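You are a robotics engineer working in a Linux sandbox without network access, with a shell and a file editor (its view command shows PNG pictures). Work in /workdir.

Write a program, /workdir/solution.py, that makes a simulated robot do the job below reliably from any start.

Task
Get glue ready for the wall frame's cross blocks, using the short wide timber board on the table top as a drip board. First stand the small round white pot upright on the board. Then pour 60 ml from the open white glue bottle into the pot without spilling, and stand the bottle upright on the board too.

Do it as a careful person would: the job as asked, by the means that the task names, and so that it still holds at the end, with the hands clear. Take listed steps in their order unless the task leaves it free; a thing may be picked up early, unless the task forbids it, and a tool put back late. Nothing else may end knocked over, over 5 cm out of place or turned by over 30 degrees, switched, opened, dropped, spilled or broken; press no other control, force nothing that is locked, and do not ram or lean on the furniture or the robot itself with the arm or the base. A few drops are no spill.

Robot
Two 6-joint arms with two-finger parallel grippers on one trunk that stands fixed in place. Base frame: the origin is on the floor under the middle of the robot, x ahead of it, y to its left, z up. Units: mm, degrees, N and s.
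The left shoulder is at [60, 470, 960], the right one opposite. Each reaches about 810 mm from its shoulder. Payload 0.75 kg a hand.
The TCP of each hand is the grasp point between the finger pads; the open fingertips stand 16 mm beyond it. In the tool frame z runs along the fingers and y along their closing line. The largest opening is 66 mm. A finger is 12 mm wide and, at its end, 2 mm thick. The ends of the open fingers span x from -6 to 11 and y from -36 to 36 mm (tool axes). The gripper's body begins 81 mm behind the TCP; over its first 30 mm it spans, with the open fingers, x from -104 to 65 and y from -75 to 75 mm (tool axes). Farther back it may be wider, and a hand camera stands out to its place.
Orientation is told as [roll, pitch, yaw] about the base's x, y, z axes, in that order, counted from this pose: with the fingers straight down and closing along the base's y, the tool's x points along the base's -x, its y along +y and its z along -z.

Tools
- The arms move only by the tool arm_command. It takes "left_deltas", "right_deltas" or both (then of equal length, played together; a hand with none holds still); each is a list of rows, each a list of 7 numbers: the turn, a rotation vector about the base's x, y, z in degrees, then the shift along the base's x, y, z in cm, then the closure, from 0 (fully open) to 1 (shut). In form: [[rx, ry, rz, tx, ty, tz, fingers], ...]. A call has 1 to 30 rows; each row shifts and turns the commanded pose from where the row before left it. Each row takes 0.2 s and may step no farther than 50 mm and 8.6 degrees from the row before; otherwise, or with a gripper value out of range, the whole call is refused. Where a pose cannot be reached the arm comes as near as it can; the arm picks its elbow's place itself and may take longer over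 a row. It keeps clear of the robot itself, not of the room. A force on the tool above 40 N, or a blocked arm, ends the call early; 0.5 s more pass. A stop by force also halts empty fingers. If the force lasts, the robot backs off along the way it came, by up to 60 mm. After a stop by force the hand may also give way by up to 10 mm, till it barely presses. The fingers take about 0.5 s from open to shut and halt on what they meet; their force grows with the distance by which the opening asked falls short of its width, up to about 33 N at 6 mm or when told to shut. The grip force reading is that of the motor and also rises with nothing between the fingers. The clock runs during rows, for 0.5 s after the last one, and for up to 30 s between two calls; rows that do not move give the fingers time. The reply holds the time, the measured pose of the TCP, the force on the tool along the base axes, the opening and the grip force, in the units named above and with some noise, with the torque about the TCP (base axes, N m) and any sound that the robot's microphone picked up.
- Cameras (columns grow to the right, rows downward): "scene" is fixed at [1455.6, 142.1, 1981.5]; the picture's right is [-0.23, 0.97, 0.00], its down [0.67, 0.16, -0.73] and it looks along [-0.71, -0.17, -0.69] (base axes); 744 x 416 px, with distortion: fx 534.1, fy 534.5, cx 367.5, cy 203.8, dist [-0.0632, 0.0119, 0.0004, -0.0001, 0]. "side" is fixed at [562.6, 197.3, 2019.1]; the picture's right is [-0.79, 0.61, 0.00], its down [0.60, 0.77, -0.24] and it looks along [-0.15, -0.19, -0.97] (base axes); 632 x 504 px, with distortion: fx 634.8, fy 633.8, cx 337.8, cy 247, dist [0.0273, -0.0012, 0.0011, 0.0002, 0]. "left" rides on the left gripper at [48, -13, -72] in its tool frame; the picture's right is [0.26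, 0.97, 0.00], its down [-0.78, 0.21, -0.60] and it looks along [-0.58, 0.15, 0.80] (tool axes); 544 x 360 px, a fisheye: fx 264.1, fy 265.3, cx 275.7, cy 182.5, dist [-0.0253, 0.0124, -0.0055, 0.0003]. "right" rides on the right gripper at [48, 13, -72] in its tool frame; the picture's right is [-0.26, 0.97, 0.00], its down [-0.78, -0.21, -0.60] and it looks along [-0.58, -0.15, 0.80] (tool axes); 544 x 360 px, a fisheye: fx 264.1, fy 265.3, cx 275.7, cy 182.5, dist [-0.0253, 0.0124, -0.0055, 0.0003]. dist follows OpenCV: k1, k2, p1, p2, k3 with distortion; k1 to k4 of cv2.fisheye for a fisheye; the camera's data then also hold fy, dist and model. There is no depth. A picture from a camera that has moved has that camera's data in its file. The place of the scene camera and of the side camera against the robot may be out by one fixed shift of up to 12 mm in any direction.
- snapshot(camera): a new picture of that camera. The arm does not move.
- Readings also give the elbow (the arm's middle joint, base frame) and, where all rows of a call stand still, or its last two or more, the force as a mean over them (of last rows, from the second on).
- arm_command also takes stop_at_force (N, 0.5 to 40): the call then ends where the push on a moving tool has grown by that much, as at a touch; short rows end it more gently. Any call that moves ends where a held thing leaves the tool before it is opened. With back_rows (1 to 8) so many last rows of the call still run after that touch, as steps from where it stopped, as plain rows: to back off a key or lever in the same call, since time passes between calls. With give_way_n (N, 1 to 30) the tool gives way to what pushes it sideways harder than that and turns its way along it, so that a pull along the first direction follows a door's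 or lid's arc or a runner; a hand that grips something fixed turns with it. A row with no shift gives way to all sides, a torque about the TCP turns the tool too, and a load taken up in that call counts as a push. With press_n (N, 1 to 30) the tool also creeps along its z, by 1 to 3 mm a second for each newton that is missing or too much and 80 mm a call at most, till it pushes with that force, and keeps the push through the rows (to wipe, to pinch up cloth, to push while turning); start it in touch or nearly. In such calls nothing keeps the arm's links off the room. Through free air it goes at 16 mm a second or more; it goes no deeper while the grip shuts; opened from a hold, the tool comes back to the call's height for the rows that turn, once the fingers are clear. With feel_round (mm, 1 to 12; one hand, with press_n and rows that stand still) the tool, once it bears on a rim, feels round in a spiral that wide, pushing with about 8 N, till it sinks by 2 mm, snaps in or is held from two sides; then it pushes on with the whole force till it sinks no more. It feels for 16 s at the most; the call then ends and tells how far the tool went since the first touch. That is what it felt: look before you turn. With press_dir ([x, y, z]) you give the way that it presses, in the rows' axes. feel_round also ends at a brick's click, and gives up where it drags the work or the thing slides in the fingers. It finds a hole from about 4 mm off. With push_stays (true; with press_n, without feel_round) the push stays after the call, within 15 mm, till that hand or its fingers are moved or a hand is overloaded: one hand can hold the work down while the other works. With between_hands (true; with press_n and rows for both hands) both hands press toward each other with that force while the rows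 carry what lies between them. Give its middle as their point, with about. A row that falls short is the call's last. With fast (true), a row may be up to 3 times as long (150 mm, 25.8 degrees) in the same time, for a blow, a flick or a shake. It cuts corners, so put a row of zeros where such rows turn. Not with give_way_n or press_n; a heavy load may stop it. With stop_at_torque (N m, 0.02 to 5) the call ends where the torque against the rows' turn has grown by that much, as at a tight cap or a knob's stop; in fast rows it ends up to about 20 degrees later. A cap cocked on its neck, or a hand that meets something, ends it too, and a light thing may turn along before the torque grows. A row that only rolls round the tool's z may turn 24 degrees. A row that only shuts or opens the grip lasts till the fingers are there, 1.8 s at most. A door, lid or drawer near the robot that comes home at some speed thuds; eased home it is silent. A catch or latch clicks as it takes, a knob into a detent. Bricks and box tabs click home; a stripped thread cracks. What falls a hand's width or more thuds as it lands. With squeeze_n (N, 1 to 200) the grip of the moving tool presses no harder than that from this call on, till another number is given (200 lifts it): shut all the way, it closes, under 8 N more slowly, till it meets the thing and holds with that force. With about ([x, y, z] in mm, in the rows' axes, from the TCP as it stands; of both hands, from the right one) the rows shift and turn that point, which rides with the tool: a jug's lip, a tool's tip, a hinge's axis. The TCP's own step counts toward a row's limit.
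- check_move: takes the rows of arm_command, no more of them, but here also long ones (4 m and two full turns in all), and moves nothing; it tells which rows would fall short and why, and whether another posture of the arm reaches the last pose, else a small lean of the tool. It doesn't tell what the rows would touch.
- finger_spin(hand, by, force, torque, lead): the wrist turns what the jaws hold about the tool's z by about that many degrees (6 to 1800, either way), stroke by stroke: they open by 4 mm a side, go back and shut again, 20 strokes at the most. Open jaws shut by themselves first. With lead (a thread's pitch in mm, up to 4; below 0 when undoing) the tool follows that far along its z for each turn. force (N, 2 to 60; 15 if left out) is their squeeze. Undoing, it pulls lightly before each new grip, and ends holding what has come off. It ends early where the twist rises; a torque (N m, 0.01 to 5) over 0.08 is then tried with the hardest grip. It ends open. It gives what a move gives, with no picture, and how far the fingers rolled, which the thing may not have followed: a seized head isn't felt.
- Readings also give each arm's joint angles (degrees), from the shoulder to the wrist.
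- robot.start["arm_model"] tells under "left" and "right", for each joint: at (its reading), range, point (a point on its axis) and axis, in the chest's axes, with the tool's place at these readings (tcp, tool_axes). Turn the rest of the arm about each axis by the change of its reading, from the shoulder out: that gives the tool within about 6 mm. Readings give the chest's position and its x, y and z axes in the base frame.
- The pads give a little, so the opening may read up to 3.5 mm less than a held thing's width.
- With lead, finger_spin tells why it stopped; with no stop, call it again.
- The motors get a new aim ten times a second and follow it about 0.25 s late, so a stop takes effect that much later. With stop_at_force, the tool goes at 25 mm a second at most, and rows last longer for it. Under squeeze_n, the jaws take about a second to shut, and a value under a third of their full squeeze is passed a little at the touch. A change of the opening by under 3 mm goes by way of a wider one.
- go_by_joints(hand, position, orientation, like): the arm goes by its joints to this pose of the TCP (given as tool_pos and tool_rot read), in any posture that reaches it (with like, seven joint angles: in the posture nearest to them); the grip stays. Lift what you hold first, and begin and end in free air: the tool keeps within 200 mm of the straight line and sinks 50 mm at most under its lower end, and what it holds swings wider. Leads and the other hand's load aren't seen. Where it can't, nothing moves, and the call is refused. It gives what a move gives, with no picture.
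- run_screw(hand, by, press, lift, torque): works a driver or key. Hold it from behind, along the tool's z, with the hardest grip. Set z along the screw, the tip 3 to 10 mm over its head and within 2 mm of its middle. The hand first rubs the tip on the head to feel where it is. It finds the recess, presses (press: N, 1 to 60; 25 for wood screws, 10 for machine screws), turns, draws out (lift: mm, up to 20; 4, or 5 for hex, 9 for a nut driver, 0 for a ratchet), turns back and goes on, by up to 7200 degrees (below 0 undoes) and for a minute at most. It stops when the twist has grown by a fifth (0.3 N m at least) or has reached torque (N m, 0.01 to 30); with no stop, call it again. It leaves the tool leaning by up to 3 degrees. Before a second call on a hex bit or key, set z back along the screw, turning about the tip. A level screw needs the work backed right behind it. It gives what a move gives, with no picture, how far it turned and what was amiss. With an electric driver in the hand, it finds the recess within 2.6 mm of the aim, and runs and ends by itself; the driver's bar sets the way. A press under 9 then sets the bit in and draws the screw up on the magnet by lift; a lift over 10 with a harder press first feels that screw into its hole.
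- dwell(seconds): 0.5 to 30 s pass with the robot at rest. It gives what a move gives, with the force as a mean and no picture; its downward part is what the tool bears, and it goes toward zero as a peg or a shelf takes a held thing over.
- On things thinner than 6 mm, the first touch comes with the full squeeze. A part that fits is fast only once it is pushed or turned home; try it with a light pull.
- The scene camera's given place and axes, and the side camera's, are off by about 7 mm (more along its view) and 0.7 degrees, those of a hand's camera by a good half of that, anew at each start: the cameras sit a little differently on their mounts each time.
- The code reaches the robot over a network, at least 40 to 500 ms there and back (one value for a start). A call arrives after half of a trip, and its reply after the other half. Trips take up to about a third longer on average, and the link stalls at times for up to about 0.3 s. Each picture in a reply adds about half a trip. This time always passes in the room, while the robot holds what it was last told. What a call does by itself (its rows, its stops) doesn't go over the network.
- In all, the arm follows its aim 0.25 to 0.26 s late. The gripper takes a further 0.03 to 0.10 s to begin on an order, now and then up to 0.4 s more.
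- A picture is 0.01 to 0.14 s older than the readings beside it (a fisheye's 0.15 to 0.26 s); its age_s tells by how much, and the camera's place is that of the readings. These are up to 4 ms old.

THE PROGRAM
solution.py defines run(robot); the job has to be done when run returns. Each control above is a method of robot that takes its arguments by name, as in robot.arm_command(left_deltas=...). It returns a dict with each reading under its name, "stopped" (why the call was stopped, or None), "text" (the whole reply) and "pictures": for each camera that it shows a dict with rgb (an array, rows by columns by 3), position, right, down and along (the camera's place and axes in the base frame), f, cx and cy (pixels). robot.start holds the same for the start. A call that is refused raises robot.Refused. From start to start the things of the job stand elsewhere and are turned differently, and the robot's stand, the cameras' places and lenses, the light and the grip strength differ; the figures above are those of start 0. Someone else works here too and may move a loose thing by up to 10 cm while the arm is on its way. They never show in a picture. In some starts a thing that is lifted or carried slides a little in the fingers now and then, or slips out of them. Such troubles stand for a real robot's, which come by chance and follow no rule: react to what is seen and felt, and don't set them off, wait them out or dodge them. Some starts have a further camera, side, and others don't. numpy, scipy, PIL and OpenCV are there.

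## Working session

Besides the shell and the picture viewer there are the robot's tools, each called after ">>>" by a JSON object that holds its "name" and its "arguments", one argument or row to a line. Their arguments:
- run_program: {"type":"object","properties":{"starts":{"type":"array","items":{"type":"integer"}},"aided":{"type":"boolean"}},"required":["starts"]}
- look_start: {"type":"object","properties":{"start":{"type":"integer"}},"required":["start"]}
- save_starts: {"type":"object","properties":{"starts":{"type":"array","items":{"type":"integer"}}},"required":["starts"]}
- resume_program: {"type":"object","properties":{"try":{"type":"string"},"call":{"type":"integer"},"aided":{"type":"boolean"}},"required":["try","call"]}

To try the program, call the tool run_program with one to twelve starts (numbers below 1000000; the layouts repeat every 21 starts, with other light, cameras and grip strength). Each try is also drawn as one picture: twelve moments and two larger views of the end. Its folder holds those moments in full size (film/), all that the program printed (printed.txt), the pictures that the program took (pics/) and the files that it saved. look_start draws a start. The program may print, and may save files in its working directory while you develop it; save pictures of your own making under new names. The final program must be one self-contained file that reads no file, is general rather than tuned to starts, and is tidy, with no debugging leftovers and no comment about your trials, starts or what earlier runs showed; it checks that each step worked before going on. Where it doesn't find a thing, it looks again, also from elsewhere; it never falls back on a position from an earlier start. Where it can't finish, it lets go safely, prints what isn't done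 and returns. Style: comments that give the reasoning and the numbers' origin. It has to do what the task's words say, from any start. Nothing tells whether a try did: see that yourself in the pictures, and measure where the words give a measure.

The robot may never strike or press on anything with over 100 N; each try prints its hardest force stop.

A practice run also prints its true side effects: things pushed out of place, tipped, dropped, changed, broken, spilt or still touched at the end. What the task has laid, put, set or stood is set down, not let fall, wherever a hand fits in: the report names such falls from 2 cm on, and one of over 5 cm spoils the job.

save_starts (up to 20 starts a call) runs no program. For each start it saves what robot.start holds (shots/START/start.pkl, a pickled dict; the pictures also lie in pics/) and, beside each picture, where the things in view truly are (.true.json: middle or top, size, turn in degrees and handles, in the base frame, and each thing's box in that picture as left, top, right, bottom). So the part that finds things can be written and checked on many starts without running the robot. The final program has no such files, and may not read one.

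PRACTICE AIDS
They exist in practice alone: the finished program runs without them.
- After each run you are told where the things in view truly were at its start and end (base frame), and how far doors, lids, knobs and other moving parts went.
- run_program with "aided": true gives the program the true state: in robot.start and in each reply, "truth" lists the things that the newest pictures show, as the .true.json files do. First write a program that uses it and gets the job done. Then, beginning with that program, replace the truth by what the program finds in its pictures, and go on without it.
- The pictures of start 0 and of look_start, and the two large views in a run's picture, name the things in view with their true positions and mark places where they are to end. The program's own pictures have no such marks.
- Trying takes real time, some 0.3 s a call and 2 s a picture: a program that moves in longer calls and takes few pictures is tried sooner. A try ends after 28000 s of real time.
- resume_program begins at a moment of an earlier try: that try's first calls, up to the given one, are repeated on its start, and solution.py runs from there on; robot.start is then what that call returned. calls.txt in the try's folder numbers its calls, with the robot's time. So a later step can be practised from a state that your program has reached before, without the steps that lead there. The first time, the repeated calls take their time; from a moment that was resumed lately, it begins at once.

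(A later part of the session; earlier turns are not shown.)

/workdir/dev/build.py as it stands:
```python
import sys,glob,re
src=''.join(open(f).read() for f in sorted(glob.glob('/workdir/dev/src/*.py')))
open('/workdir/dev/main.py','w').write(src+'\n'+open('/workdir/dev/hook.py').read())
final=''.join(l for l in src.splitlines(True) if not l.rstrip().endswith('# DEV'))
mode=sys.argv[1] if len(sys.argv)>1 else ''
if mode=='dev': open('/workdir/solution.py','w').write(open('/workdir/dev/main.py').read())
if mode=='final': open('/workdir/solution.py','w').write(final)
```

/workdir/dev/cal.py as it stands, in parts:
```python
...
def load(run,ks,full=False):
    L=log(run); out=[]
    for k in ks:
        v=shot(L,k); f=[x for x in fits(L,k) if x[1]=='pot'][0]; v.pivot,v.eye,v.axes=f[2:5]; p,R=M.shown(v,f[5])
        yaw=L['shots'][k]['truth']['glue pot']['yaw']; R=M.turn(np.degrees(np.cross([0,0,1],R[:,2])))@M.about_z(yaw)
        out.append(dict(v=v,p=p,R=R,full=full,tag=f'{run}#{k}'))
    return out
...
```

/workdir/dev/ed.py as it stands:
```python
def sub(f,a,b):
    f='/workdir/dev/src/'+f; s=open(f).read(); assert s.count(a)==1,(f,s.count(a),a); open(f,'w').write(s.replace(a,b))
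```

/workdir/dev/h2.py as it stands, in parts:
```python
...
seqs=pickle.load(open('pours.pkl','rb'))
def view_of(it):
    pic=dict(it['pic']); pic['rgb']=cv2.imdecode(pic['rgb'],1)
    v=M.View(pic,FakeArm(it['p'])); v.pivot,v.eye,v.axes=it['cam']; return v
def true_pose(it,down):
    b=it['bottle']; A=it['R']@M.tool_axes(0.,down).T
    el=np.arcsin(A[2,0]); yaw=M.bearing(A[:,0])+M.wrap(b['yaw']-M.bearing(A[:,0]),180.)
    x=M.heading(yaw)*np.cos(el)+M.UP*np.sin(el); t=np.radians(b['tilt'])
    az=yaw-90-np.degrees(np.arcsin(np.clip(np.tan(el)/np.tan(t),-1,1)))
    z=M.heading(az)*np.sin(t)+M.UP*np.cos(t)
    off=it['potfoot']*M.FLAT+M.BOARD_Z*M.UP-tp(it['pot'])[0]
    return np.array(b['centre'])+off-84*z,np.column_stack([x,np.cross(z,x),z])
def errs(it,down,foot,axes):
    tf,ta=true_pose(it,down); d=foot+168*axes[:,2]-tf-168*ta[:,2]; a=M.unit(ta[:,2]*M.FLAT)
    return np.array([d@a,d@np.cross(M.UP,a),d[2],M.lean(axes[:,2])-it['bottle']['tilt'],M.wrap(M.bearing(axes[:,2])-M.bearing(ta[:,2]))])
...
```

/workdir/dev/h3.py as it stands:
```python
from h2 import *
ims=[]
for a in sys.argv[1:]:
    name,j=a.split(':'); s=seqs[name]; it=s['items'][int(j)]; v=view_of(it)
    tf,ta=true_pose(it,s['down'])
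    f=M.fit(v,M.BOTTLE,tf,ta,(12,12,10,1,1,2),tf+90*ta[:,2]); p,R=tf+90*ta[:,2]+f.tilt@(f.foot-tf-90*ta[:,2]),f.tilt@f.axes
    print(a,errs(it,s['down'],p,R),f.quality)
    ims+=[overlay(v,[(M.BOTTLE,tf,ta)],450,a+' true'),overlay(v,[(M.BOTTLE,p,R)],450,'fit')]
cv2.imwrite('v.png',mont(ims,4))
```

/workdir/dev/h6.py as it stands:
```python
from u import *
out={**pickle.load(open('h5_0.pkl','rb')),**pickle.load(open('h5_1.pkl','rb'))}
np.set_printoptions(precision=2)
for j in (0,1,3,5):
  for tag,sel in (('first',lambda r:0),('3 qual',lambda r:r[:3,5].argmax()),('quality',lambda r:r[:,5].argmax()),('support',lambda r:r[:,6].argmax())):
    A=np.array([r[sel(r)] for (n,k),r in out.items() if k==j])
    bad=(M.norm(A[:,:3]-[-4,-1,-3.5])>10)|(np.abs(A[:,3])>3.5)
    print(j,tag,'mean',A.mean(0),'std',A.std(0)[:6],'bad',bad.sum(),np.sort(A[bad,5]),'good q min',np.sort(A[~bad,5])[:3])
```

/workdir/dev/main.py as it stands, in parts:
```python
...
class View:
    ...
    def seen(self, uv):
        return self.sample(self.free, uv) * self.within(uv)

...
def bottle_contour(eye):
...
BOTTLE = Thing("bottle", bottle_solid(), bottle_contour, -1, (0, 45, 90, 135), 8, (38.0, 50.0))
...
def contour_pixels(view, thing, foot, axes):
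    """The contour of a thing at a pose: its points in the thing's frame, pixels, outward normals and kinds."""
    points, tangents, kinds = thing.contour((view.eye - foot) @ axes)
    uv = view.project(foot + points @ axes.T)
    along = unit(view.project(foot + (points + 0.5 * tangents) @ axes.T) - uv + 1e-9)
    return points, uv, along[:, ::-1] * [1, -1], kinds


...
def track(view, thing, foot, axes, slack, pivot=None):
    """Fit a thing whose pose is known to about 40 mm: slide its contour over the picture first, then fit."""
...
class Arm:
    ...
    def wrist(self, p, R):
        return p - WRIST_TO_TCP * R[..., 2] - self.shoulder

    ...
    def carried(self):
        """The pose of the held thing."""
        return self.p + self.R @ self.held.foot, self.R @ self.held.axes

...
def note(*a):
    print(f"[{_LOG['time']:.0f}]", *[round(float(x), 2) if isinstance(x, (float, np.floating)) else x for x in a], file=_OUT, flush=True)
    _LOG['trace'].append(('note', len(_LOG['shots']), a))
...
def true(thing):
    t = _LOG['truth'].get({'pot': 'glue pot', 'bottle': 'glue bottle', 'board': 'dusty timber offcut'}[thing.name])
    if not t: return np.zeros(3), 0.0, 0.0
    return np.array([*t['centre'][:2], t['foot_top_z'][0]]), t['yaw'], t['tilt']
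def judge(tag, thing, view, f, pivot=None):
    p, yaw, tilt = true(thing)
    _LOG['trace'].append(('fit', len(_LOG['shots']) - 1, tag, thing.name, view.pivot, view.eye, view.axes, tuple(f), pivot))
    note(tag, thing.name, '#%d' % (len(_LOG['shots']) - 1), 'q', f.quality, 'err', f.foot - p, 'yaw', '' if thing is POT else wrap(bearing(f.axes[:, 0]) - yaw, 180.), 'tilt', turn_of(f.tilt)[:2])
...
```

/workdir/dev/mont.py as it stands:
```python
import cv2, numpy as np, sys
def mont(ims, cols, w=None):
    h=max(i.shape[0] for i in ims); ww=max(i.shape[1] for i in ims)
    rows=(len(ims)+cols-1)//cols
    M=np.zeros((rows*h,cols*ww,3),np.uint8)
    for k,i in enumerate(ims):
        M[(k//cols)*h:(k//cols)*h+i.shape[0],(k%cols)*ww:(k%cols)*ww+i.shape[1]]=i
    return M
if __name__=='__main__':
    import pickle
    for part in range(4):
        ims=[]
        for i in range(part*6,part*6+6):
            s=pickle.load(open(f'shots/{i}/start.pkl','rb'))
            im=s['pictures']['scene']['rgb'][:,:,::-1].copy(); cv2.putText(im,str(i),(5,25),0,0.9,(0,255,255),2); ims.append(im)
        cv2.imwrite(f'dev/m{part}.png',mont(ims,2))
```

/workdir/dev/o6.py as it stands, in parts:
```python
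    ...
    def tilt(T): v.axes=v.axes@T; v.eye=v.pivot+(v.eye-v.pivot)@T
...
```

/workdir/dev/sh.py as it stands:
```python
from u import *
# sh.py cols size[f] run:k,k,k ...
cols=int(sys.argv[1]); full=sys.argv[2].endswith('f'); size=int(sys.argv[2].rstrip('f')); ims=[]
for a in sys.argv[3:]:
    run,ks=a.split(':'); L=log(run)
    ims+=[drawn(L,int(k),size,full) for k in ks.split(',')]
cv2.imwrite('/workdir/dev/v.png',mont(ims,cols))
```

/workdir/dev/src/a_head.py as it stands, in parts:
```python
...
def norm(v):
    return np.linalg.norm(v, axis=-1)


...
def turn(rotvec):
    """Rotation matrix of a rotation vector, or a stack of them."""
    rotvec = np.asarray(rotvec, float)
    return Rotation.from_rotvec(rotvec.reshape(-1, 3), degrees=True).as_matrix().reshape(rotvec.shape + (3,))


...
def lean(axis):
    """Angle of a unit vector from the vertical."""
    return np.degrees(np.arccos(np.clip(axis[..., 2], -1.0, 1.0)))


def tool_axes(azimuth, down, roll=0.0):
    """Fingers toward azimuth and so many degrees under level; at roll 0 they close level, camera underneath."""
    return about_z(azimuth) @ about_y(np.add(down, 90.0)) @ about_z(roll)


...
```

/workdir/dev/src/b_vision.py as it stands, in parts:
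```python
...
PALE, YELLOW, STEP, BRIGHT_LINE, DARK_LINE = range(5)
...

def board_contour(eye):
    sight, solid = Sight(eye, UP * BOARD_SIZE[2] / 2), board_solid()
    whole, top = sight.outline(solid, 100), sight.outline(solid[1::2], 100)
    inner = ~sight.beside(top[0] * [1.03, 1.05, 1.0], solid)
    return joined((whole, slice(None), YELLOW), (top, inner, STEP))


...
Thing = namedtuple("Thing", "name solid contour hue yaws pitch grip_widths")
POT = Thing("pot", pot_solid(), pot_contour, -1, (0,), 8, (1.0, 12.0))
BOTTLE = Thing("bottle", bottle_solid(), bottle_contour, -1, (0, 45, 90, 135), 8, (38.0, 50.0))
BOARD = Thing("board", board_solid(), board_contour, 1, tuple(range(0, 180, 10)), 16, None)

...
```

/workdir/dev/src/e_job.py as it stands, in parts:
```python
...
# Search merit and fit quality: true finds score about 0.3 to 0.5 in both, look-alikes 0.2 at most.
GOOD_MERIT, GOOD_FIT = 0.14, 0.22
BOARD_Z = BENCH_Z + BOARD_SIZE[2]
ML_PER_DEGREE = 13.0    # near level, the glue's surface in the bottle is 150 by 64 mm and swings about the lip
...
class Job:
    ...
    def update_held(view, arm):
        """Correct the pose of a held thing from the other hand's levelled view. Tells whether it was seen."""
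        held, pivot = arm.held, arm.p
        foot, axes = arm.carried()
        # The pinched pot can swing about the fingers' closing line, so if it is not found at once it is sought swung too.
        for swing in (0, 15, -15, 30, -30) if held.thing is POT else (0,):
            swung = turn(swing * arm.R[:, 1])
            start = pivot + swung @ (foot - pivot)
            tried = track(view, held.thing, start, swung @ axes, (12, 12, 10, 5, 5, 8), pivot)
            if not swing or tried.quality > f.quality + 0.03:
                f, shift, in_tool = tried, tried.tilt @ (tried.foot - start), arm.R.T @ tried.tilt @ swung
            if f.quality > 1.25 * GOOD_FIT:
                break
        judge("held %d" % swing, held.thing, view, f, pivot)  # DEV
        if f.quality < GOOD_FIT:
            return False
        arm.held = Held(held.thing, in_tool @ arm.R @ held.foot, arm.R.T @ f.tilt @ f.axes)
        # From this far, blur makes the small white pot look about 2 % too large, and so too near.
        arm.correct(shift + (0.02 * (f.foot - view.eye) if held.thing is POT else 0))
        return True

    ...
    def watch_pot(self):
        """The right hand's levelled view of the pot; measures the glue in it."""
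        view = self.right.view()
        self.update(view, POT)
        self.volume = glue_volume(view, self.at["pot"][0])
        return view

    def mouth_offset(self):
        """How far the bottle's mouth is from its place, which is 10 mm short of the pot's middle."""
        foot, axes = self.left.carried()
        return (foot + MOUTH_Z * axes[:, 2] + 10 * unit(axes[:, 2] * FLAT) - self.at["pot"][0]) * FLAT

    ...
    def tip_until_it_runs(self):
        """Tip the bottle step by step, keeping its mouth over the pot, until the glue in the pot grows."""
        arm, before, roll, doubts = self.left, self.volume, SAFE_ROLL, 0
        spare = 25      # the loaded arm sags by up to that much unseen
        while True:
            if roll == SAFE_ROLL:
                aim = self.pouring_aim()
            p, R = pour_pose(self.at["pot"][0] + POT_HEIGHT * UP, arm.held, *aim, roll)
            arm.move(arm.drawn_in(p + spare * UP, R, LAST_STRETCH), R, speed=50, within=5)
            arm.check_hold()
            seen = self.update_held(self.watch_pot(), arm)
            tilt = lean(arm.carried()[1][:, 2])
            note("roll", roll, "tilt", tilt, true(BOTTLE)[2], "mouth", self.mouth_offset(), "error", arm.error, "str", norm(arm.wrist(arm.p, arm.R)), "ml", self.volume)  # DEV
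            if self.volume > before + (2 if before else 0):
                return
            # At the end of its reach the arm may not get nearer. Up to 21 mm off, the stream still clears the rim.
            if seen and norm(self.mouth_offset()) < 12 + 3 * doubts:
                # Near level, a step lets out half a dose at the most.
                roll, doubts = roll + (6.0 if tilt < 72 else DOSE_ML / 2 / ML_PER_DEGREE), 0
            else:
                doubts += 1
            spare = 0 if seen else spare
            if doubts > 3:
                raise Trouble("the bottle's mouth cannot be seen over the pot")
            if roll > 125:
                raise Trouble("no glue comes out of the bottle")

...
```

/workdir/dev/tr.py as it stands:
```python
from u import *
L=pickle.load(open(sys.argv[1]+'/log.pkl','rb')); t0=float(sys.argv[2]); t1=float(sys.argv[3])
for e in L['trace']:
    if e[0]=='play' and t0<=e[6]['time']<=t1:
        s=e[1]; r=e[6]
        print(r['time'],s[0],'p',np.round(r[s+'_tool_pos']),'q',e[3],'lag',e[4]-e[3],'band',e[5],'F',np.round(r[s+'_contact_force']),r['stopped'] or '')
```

```bash
cd /workdir/dev; cat >> h6.py <<'E'
for (n,k),r in sorted(out.items()):
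    a=r[r[:,5].argmax()]
    if (M.norm(a[:3]-[-4,-1,-3.5])>10)|(np.abs(a[3])>3.5): print(n,k); print(r[:,:7])
E
python3 h6.py | tail -n +17; python3 h3.py 021_start15_0:0 021_start15_0:5 021_start3_0:0 021_start3_0:5 025_start1_0:0 026_start57_0:0
```

```text
020_start2_0 1
[[-11.55  43.16  12.4    4.76   0.72   0.15   0.15]
 [-13.29  41.66  11.38   4.92  -0.14   0.15   0.15]
 [ -2.73  -6.57  -1.15  -4.29  -1.6    0.27   0.2 ]
 [-14.46  50.06  10.47   5.42   9.85   0.16   0.15]
 [ -1.77  -7.45  -1.09  -2.44  -7.87   0.25   0.2 ]]
021_start15_0 0
[[-15.05  17.     6.77  -4.98   3.3    0.19   0.11]
 [-19.65  20.37  -5.43   5.97   2.88   0.29   0.17]
 [ -5.1   12.34  -1.4   -8.4    3.2    0.2    0.12]
 [ -6.91  22.08   4.2    2.    11.18   0.16   0.1 ]
 [ -8.01  10.51   5.36   0.07  -1.4    0.23   0.14]]
021_start15_0 1
[[-16.05  14.95   5.05  -1.21   1.4    0.2    0.12]
 [ -5.9   13.07  -2.01   6.5    1.58   0.37   0.22]
 [ -2.12  11.53  -0.75  -8.73   2.37   0.2    0.12]
 [ -7.56  21.2    3.27   1.25  11.34   0.17   0.1 ]
 [  4.35   8.87   2.35   3.55  -4.26   0.33   0.2 ]]
021_start15_0 3
[[-20.96  10.47   0.46  -0.95   4.73   0.37   0.22]
 [-21.74  20.2   -5.15   0.07   1.85   0.36   0.25]
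 [-28.87  22.57  -7.05  -2.33   2.06   0.34   0.24]
 [  1.17   6.48   1.76   0.69   8.76   0.39   0.24]
 [-23.58  16.55  -5.66  -0.28  -2.48   0.37   0.25]]
021_start15_0 5
[[ -2.56   4.29  -2.15  -3.93   4.21   0.28   0.2 ]
 [  0.83  11.34   9.34  -2.92   3.41   0.22   0.13]
 [ -5.67   5.25  -4.53  -4.12   4.45   0.28   0.2 ]
 [ -6.07   6.52  -5.7   -0.57  10.06   0.23   0.16]
 [-20.15   9.39 -15.89  -4.83  -4.32   0.32   0.23]]
021_start20_0 0
[[-3.91 -2.85 -3.84  1.45 -1.81  0.28  0.17]
 [-2.05 -2.63 -7.77  6.11 -1.51  0.29  0.18]
 [-4.2  -2.32 -3.75  1.29 -1.19  0.27  0.16]
 [-1.98  3.51 -9.06  7.61  5.59  0.3   0.18]
 [-2.72 -5.14 -3.87  1.77 -4.67  0.29  0.17]]
021_start3_0 0
[[41.85  7.83  2.27 10.76  5.1   0.21  0.13]
 [43.4   7.5   2.83 11.38  4.33  0.22  0.14]
 [39.75  6.96  8.35  5.69  3.58  0.19  0.14]
 [54.61  3.67  8.24 10.88 11.07  0.18  0.11]
 [42.81  3.58  4.93  8.92 -0.63  0.22  0.14]]
021_start3_0 1
[[38.96  7.9   3.99  9.17  4.74  0.24  0.16]
 [39.96  8.    3.04 10.73  4.63  0.24  0.15]
 [36.55  7.19  9.23  4.45  3.75  0.2   0.14]
 [50.61  4.52  9.51  9.71 11.82  0.22  0.13]
 [31.71 -0.35  5.56  8.06 -4.7   0.23  0.14]]
021_start3_0 3
[[41.36 13.29  5.95 10.23  6.13  0.19  0.12]
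 [34.82 11.35  0.98 13.59  5.22  0.21  0.13]
 [36.19  2.46 12.   -0.66  4.7   0.21  0.14]
 [31.24 17.46  5.62  7.89 12.6   0.22  0.13]
 [43.93 -6.15  1.63 11.45 -2.93  0.21  0.13]]
021_start3_0 5
[[25.12 -4.18 13.94 13.36  6.9   0.26  0.16]
 [22.01 -4.1  12.33 15.91  6.82  0.26  0.16]
 [38.42 17.17  5.56  7.21 10.02  0.21  0.16]
 [27.02 -3.94 14.97 12.25 14.14  0.25  0.15]
 [22.11 -4.15 12.6   2.81  0.32  0.32  0.19]]
025_start15_0 0
[[ -4.5    5.38   0.05  -4.22   0.91   0.37   0.3 ]
 [-26.71   2.31 -16.15   4.83   0.43   0.33   0.3 ]
 [-26.89  -0.61 -11.45  -5.46   4.45   0.33   0.28]
 [-14.8    0.3   -9.51  -2.29   8.32   0.36   0.29]
 [-14.84   0.23  -9.5   -2.5   -9.32   0.42   0.38]]
025_start15_0 1
[[ -4.84   8.42  -3.94   0.58   2.29   0.35   0.25]
 [-16.59   6.04  -9.62   1.47   0.52   0.35   0.25]
 [-15.32  14.61  -2.68  -5.2    7.75   0.34   0.26]
 [-15.22  15.43  -4.67  -3.42   8.28   0.34   0.26]
 [-16.58   0.89 -10.21   1.87  -5.39   0.42   0.31]]
025_start1_0 0
[[-3.19  9.95 -3.02  0.47 12.63  0.6   0.43]
 [-2.96 10.   -2.93  0.5  12.6   0.6   0.43]
 [-3.39  9.92 -3.11  0.43 12.68  0.6   0.42]
 [-3.64  9.93 -3.22  0.42 12.84  0.6   0.42]
 [-2.73 10.01 -2.82  0.51 12.48  0.59  0.42]]
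025_start1_0 1
[[-5.46 10.34 -2.63 -0.15 12.52  0.55  0.37]
 [-2.69  9.73 -9.1   7.27 11.11  0.41  0.27]
 [-5.7  10.38 -2.64 -0.27 12.66  0.55  0.37]
 [-5.18 14.37 -6.96  4.63 17.24  0.43  0.28]
 [-4.    6.57 -4.1   1.78  7.58  0.44  0.29]]
026_start53_0 5
[[-4.64 -1.66 -3.78 -4.75  6.53  0.39  0.24]
 [-6.88 -2.33 -5.58 -4.5   5.89  0.39  0.25]
 [-3.37 -0.93 -2.38 -6.5   7.95  0.32  0.19]
 [-4.83 -1.12 -3.77 -5.74 12.93  0.27  0.16]
 [-2.77 -1.67 -1.85 -7.58  2.21  0.39  0.27]]
021_start15_0:0 [-1.6  2.  -2.1  0.1  0. ] 0.12476606145969196
021_start15_0:5 [-8.2  1.1 -6.4  0.6  0.1] 0.18579955754657368
021_start3_0:0 [-6.2 -3.6 -1.  -0.1  0.1] 0.28353157553659386
021_start3_0:5 [-5.5 -2.1 -2.8 -0.4 -1.4] 0.5050016652824818
025_start1_0:0 [-6.7  0.7 -6.  -0.1  0.2] 0.3212295708301928
026_start57_0:0 [10.7  2.   2.7 -0.2 -0.3] 0.2814206207405608
```

View /workdir/dev/v.png

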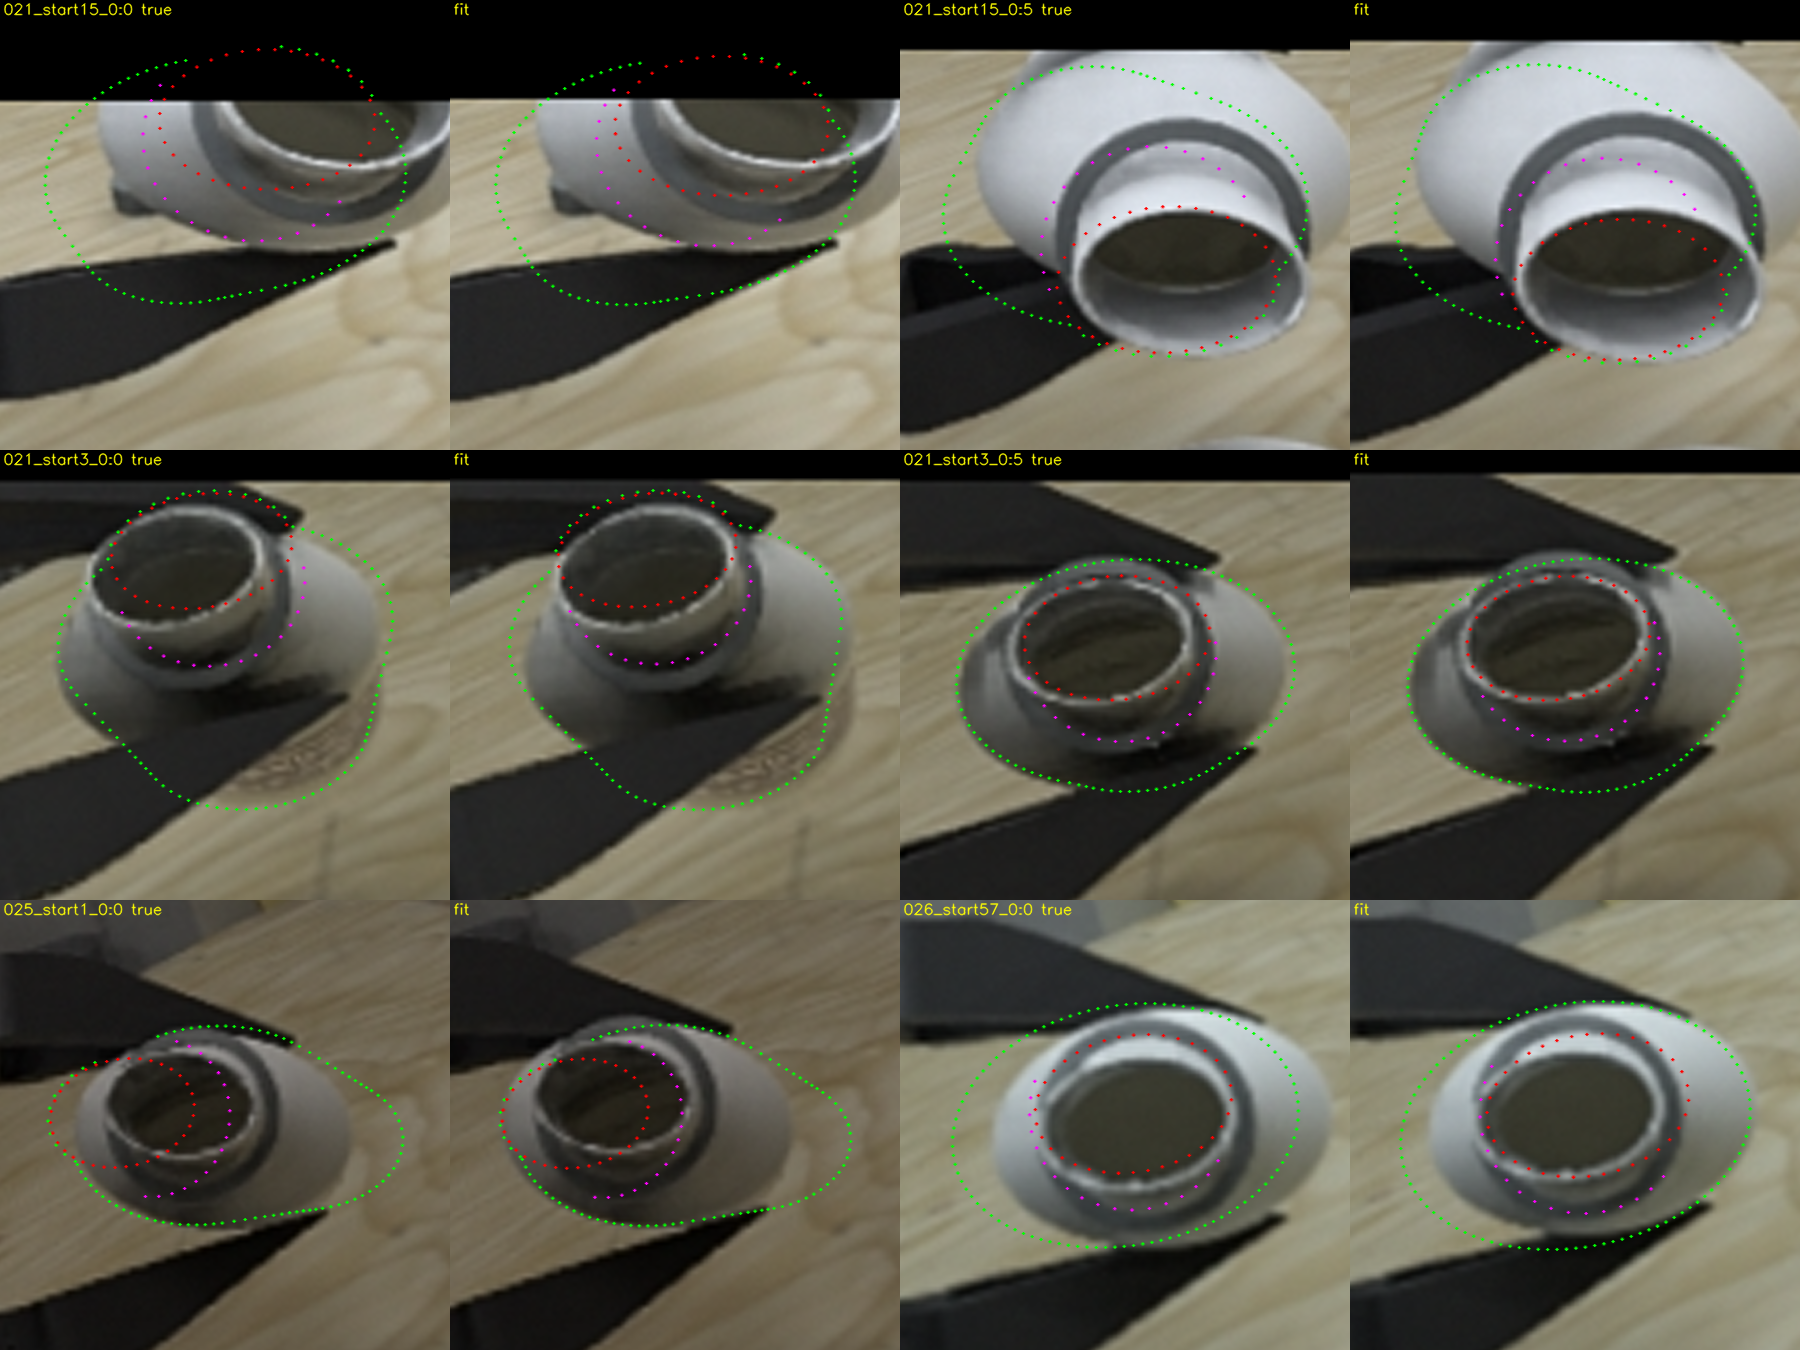

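```bash
cd /workdir/dev; cat > h7.py <<'E'
from h2 import *
variant=sys.argv[2]
def support(v,f,pv):
    uv=M.contour_pixels(v,M.BOTTLE,pv+f.tilt@(f.foot-pv),f.tilt@f.axes)[1]; return f.quality*max(v.seen(uv).mean(),.6)
out={}
names=[n for i,n in enumerate(n for n in seqs if n not in('021_start15_0','021_start3_0')) if i%2==int(sys.argv[1])]
for name in names:
    s=seqs[name]; err=s['error'].copy(); G=M.tool_axes(0.,s['down']).T; hf,ha=-90*G[:,2]-4*G[:,0],G; E=[]
    for j,it in enumerate(s['items'][:10]):
        v=view_of(it); R=it['R']; pv=it['p']+err; foot,axes=pv+R@hf,R@ha; t=time.time()
        back=R@G@ha.T@R.T
        sws=[np.eye(3)]+[M.turn(a*R[:,2]+b*R[:,1])@back for a,b in [(0,0),(0,7),(0,-7),(6,0),(-6,0),(0,14),(0,-14)]]
        if variant=='one': sws=sws[:1]
        if variant=='rel': sws=[np.eye(3)]+[M.turn(a*R[:,2]+b*R[:,1]) for a,b in [(0,7),(0,-7),(6,0),(-6,0)]]+[back]
        best=None
        for n,sw in enumerate(sws):
            st=pv+sw@(foot-pv); f=M.track(v,M.BOTTLE,st,sw@axes,(12,12,10,5,5,8),pv); q=support(v,f,pv)
            if best is None or q>best[0]+.01: best=q,f,f.tilt@(f.foot-st),R.T@f.tilt@sw
            if best[0]>.36: break
        q,f,shift,it_=best
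        if f.quality>M.GOOD_FIT: hf,ha=it_@R@hf,R.T@f.tilt@f.axes; err=err+shift
        E.append([*errs(it,s['down'],it['p']+err+R@hf,R@ha),100*f.quality,100*q,n,time.time()-t])
    out[name]=np.array(E)
pickle.dump(out,open(f'h7_{variant}_{sys.argv[1]}.pkl','wb'))
E
cat > h8.py <<'E'
from u import *
for variant in sys.argv[1:]:
    out={**pickle.load(open(f'h7_{variant}_0.pkl','rb')),**pickle.load(open(f'h7_{variant}_1.pkl','rb'))}
    A=np.vstack([e[2:] for e in out.values()]); print(variant,'mean',A.mean(0),'std',A.std(0)[:5])
    for n,e in sorted(out.items()):
        bad=(M.norm(e[:,:3]-[-4,-1,-3.5])>12)|(np.abs(e[:,3])>3.5)
        if bad.any(): print(' ',n,np.nonzero(bad)[0],e[bad].mean(0),'ok q',e[~bad,5:7].mean(0) if (~bad).any() else '')
E
export OMP_NUM_THREADS=1; for v in one anch rel; do (python3 h7.py 0 $v & python3 h7.py 1 $v; wait); python3 h8.py $v; done
```

```text
one mean [-4.6 -1.3 -4.2  0.2  0.1 46.3 34.6  0.   0.5] std [1.2 2.4 0.9 0.4 3.2]
  019_start0_0 [0] [ 0.3 -2.7 -5.2  4.7 -1.9 33.6 21.9  0.   0.7] ok q [49.7 36.6]
  022_start15_0 [0] [-4.4  7.  -0.3 -3.6  0.9 36.8 31.   0.   0.5] ok q [46.4 36. ]
  024_start11_0 [0] [-4.1  3.3  0.7 -4.   6.6 41.5 30.2  0.   0.6] ok q [51.1 37.7]
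  025_start15_0 [0 1] [-9.9  3.5 -4.8 -1.1 -1.8 39.3 30.3  0.   0.5] ok q [42.7 32.8]
  026_start53_0 [0] [-8.4 -4.1 -5.8 -4.5  5.5 29.6 21.1  0.   0.4] ok q [46.9 34.5]
Still running in the background as job /tmp/bash_jobs.1000/7d18afe82cb7 (pid 6034).
```

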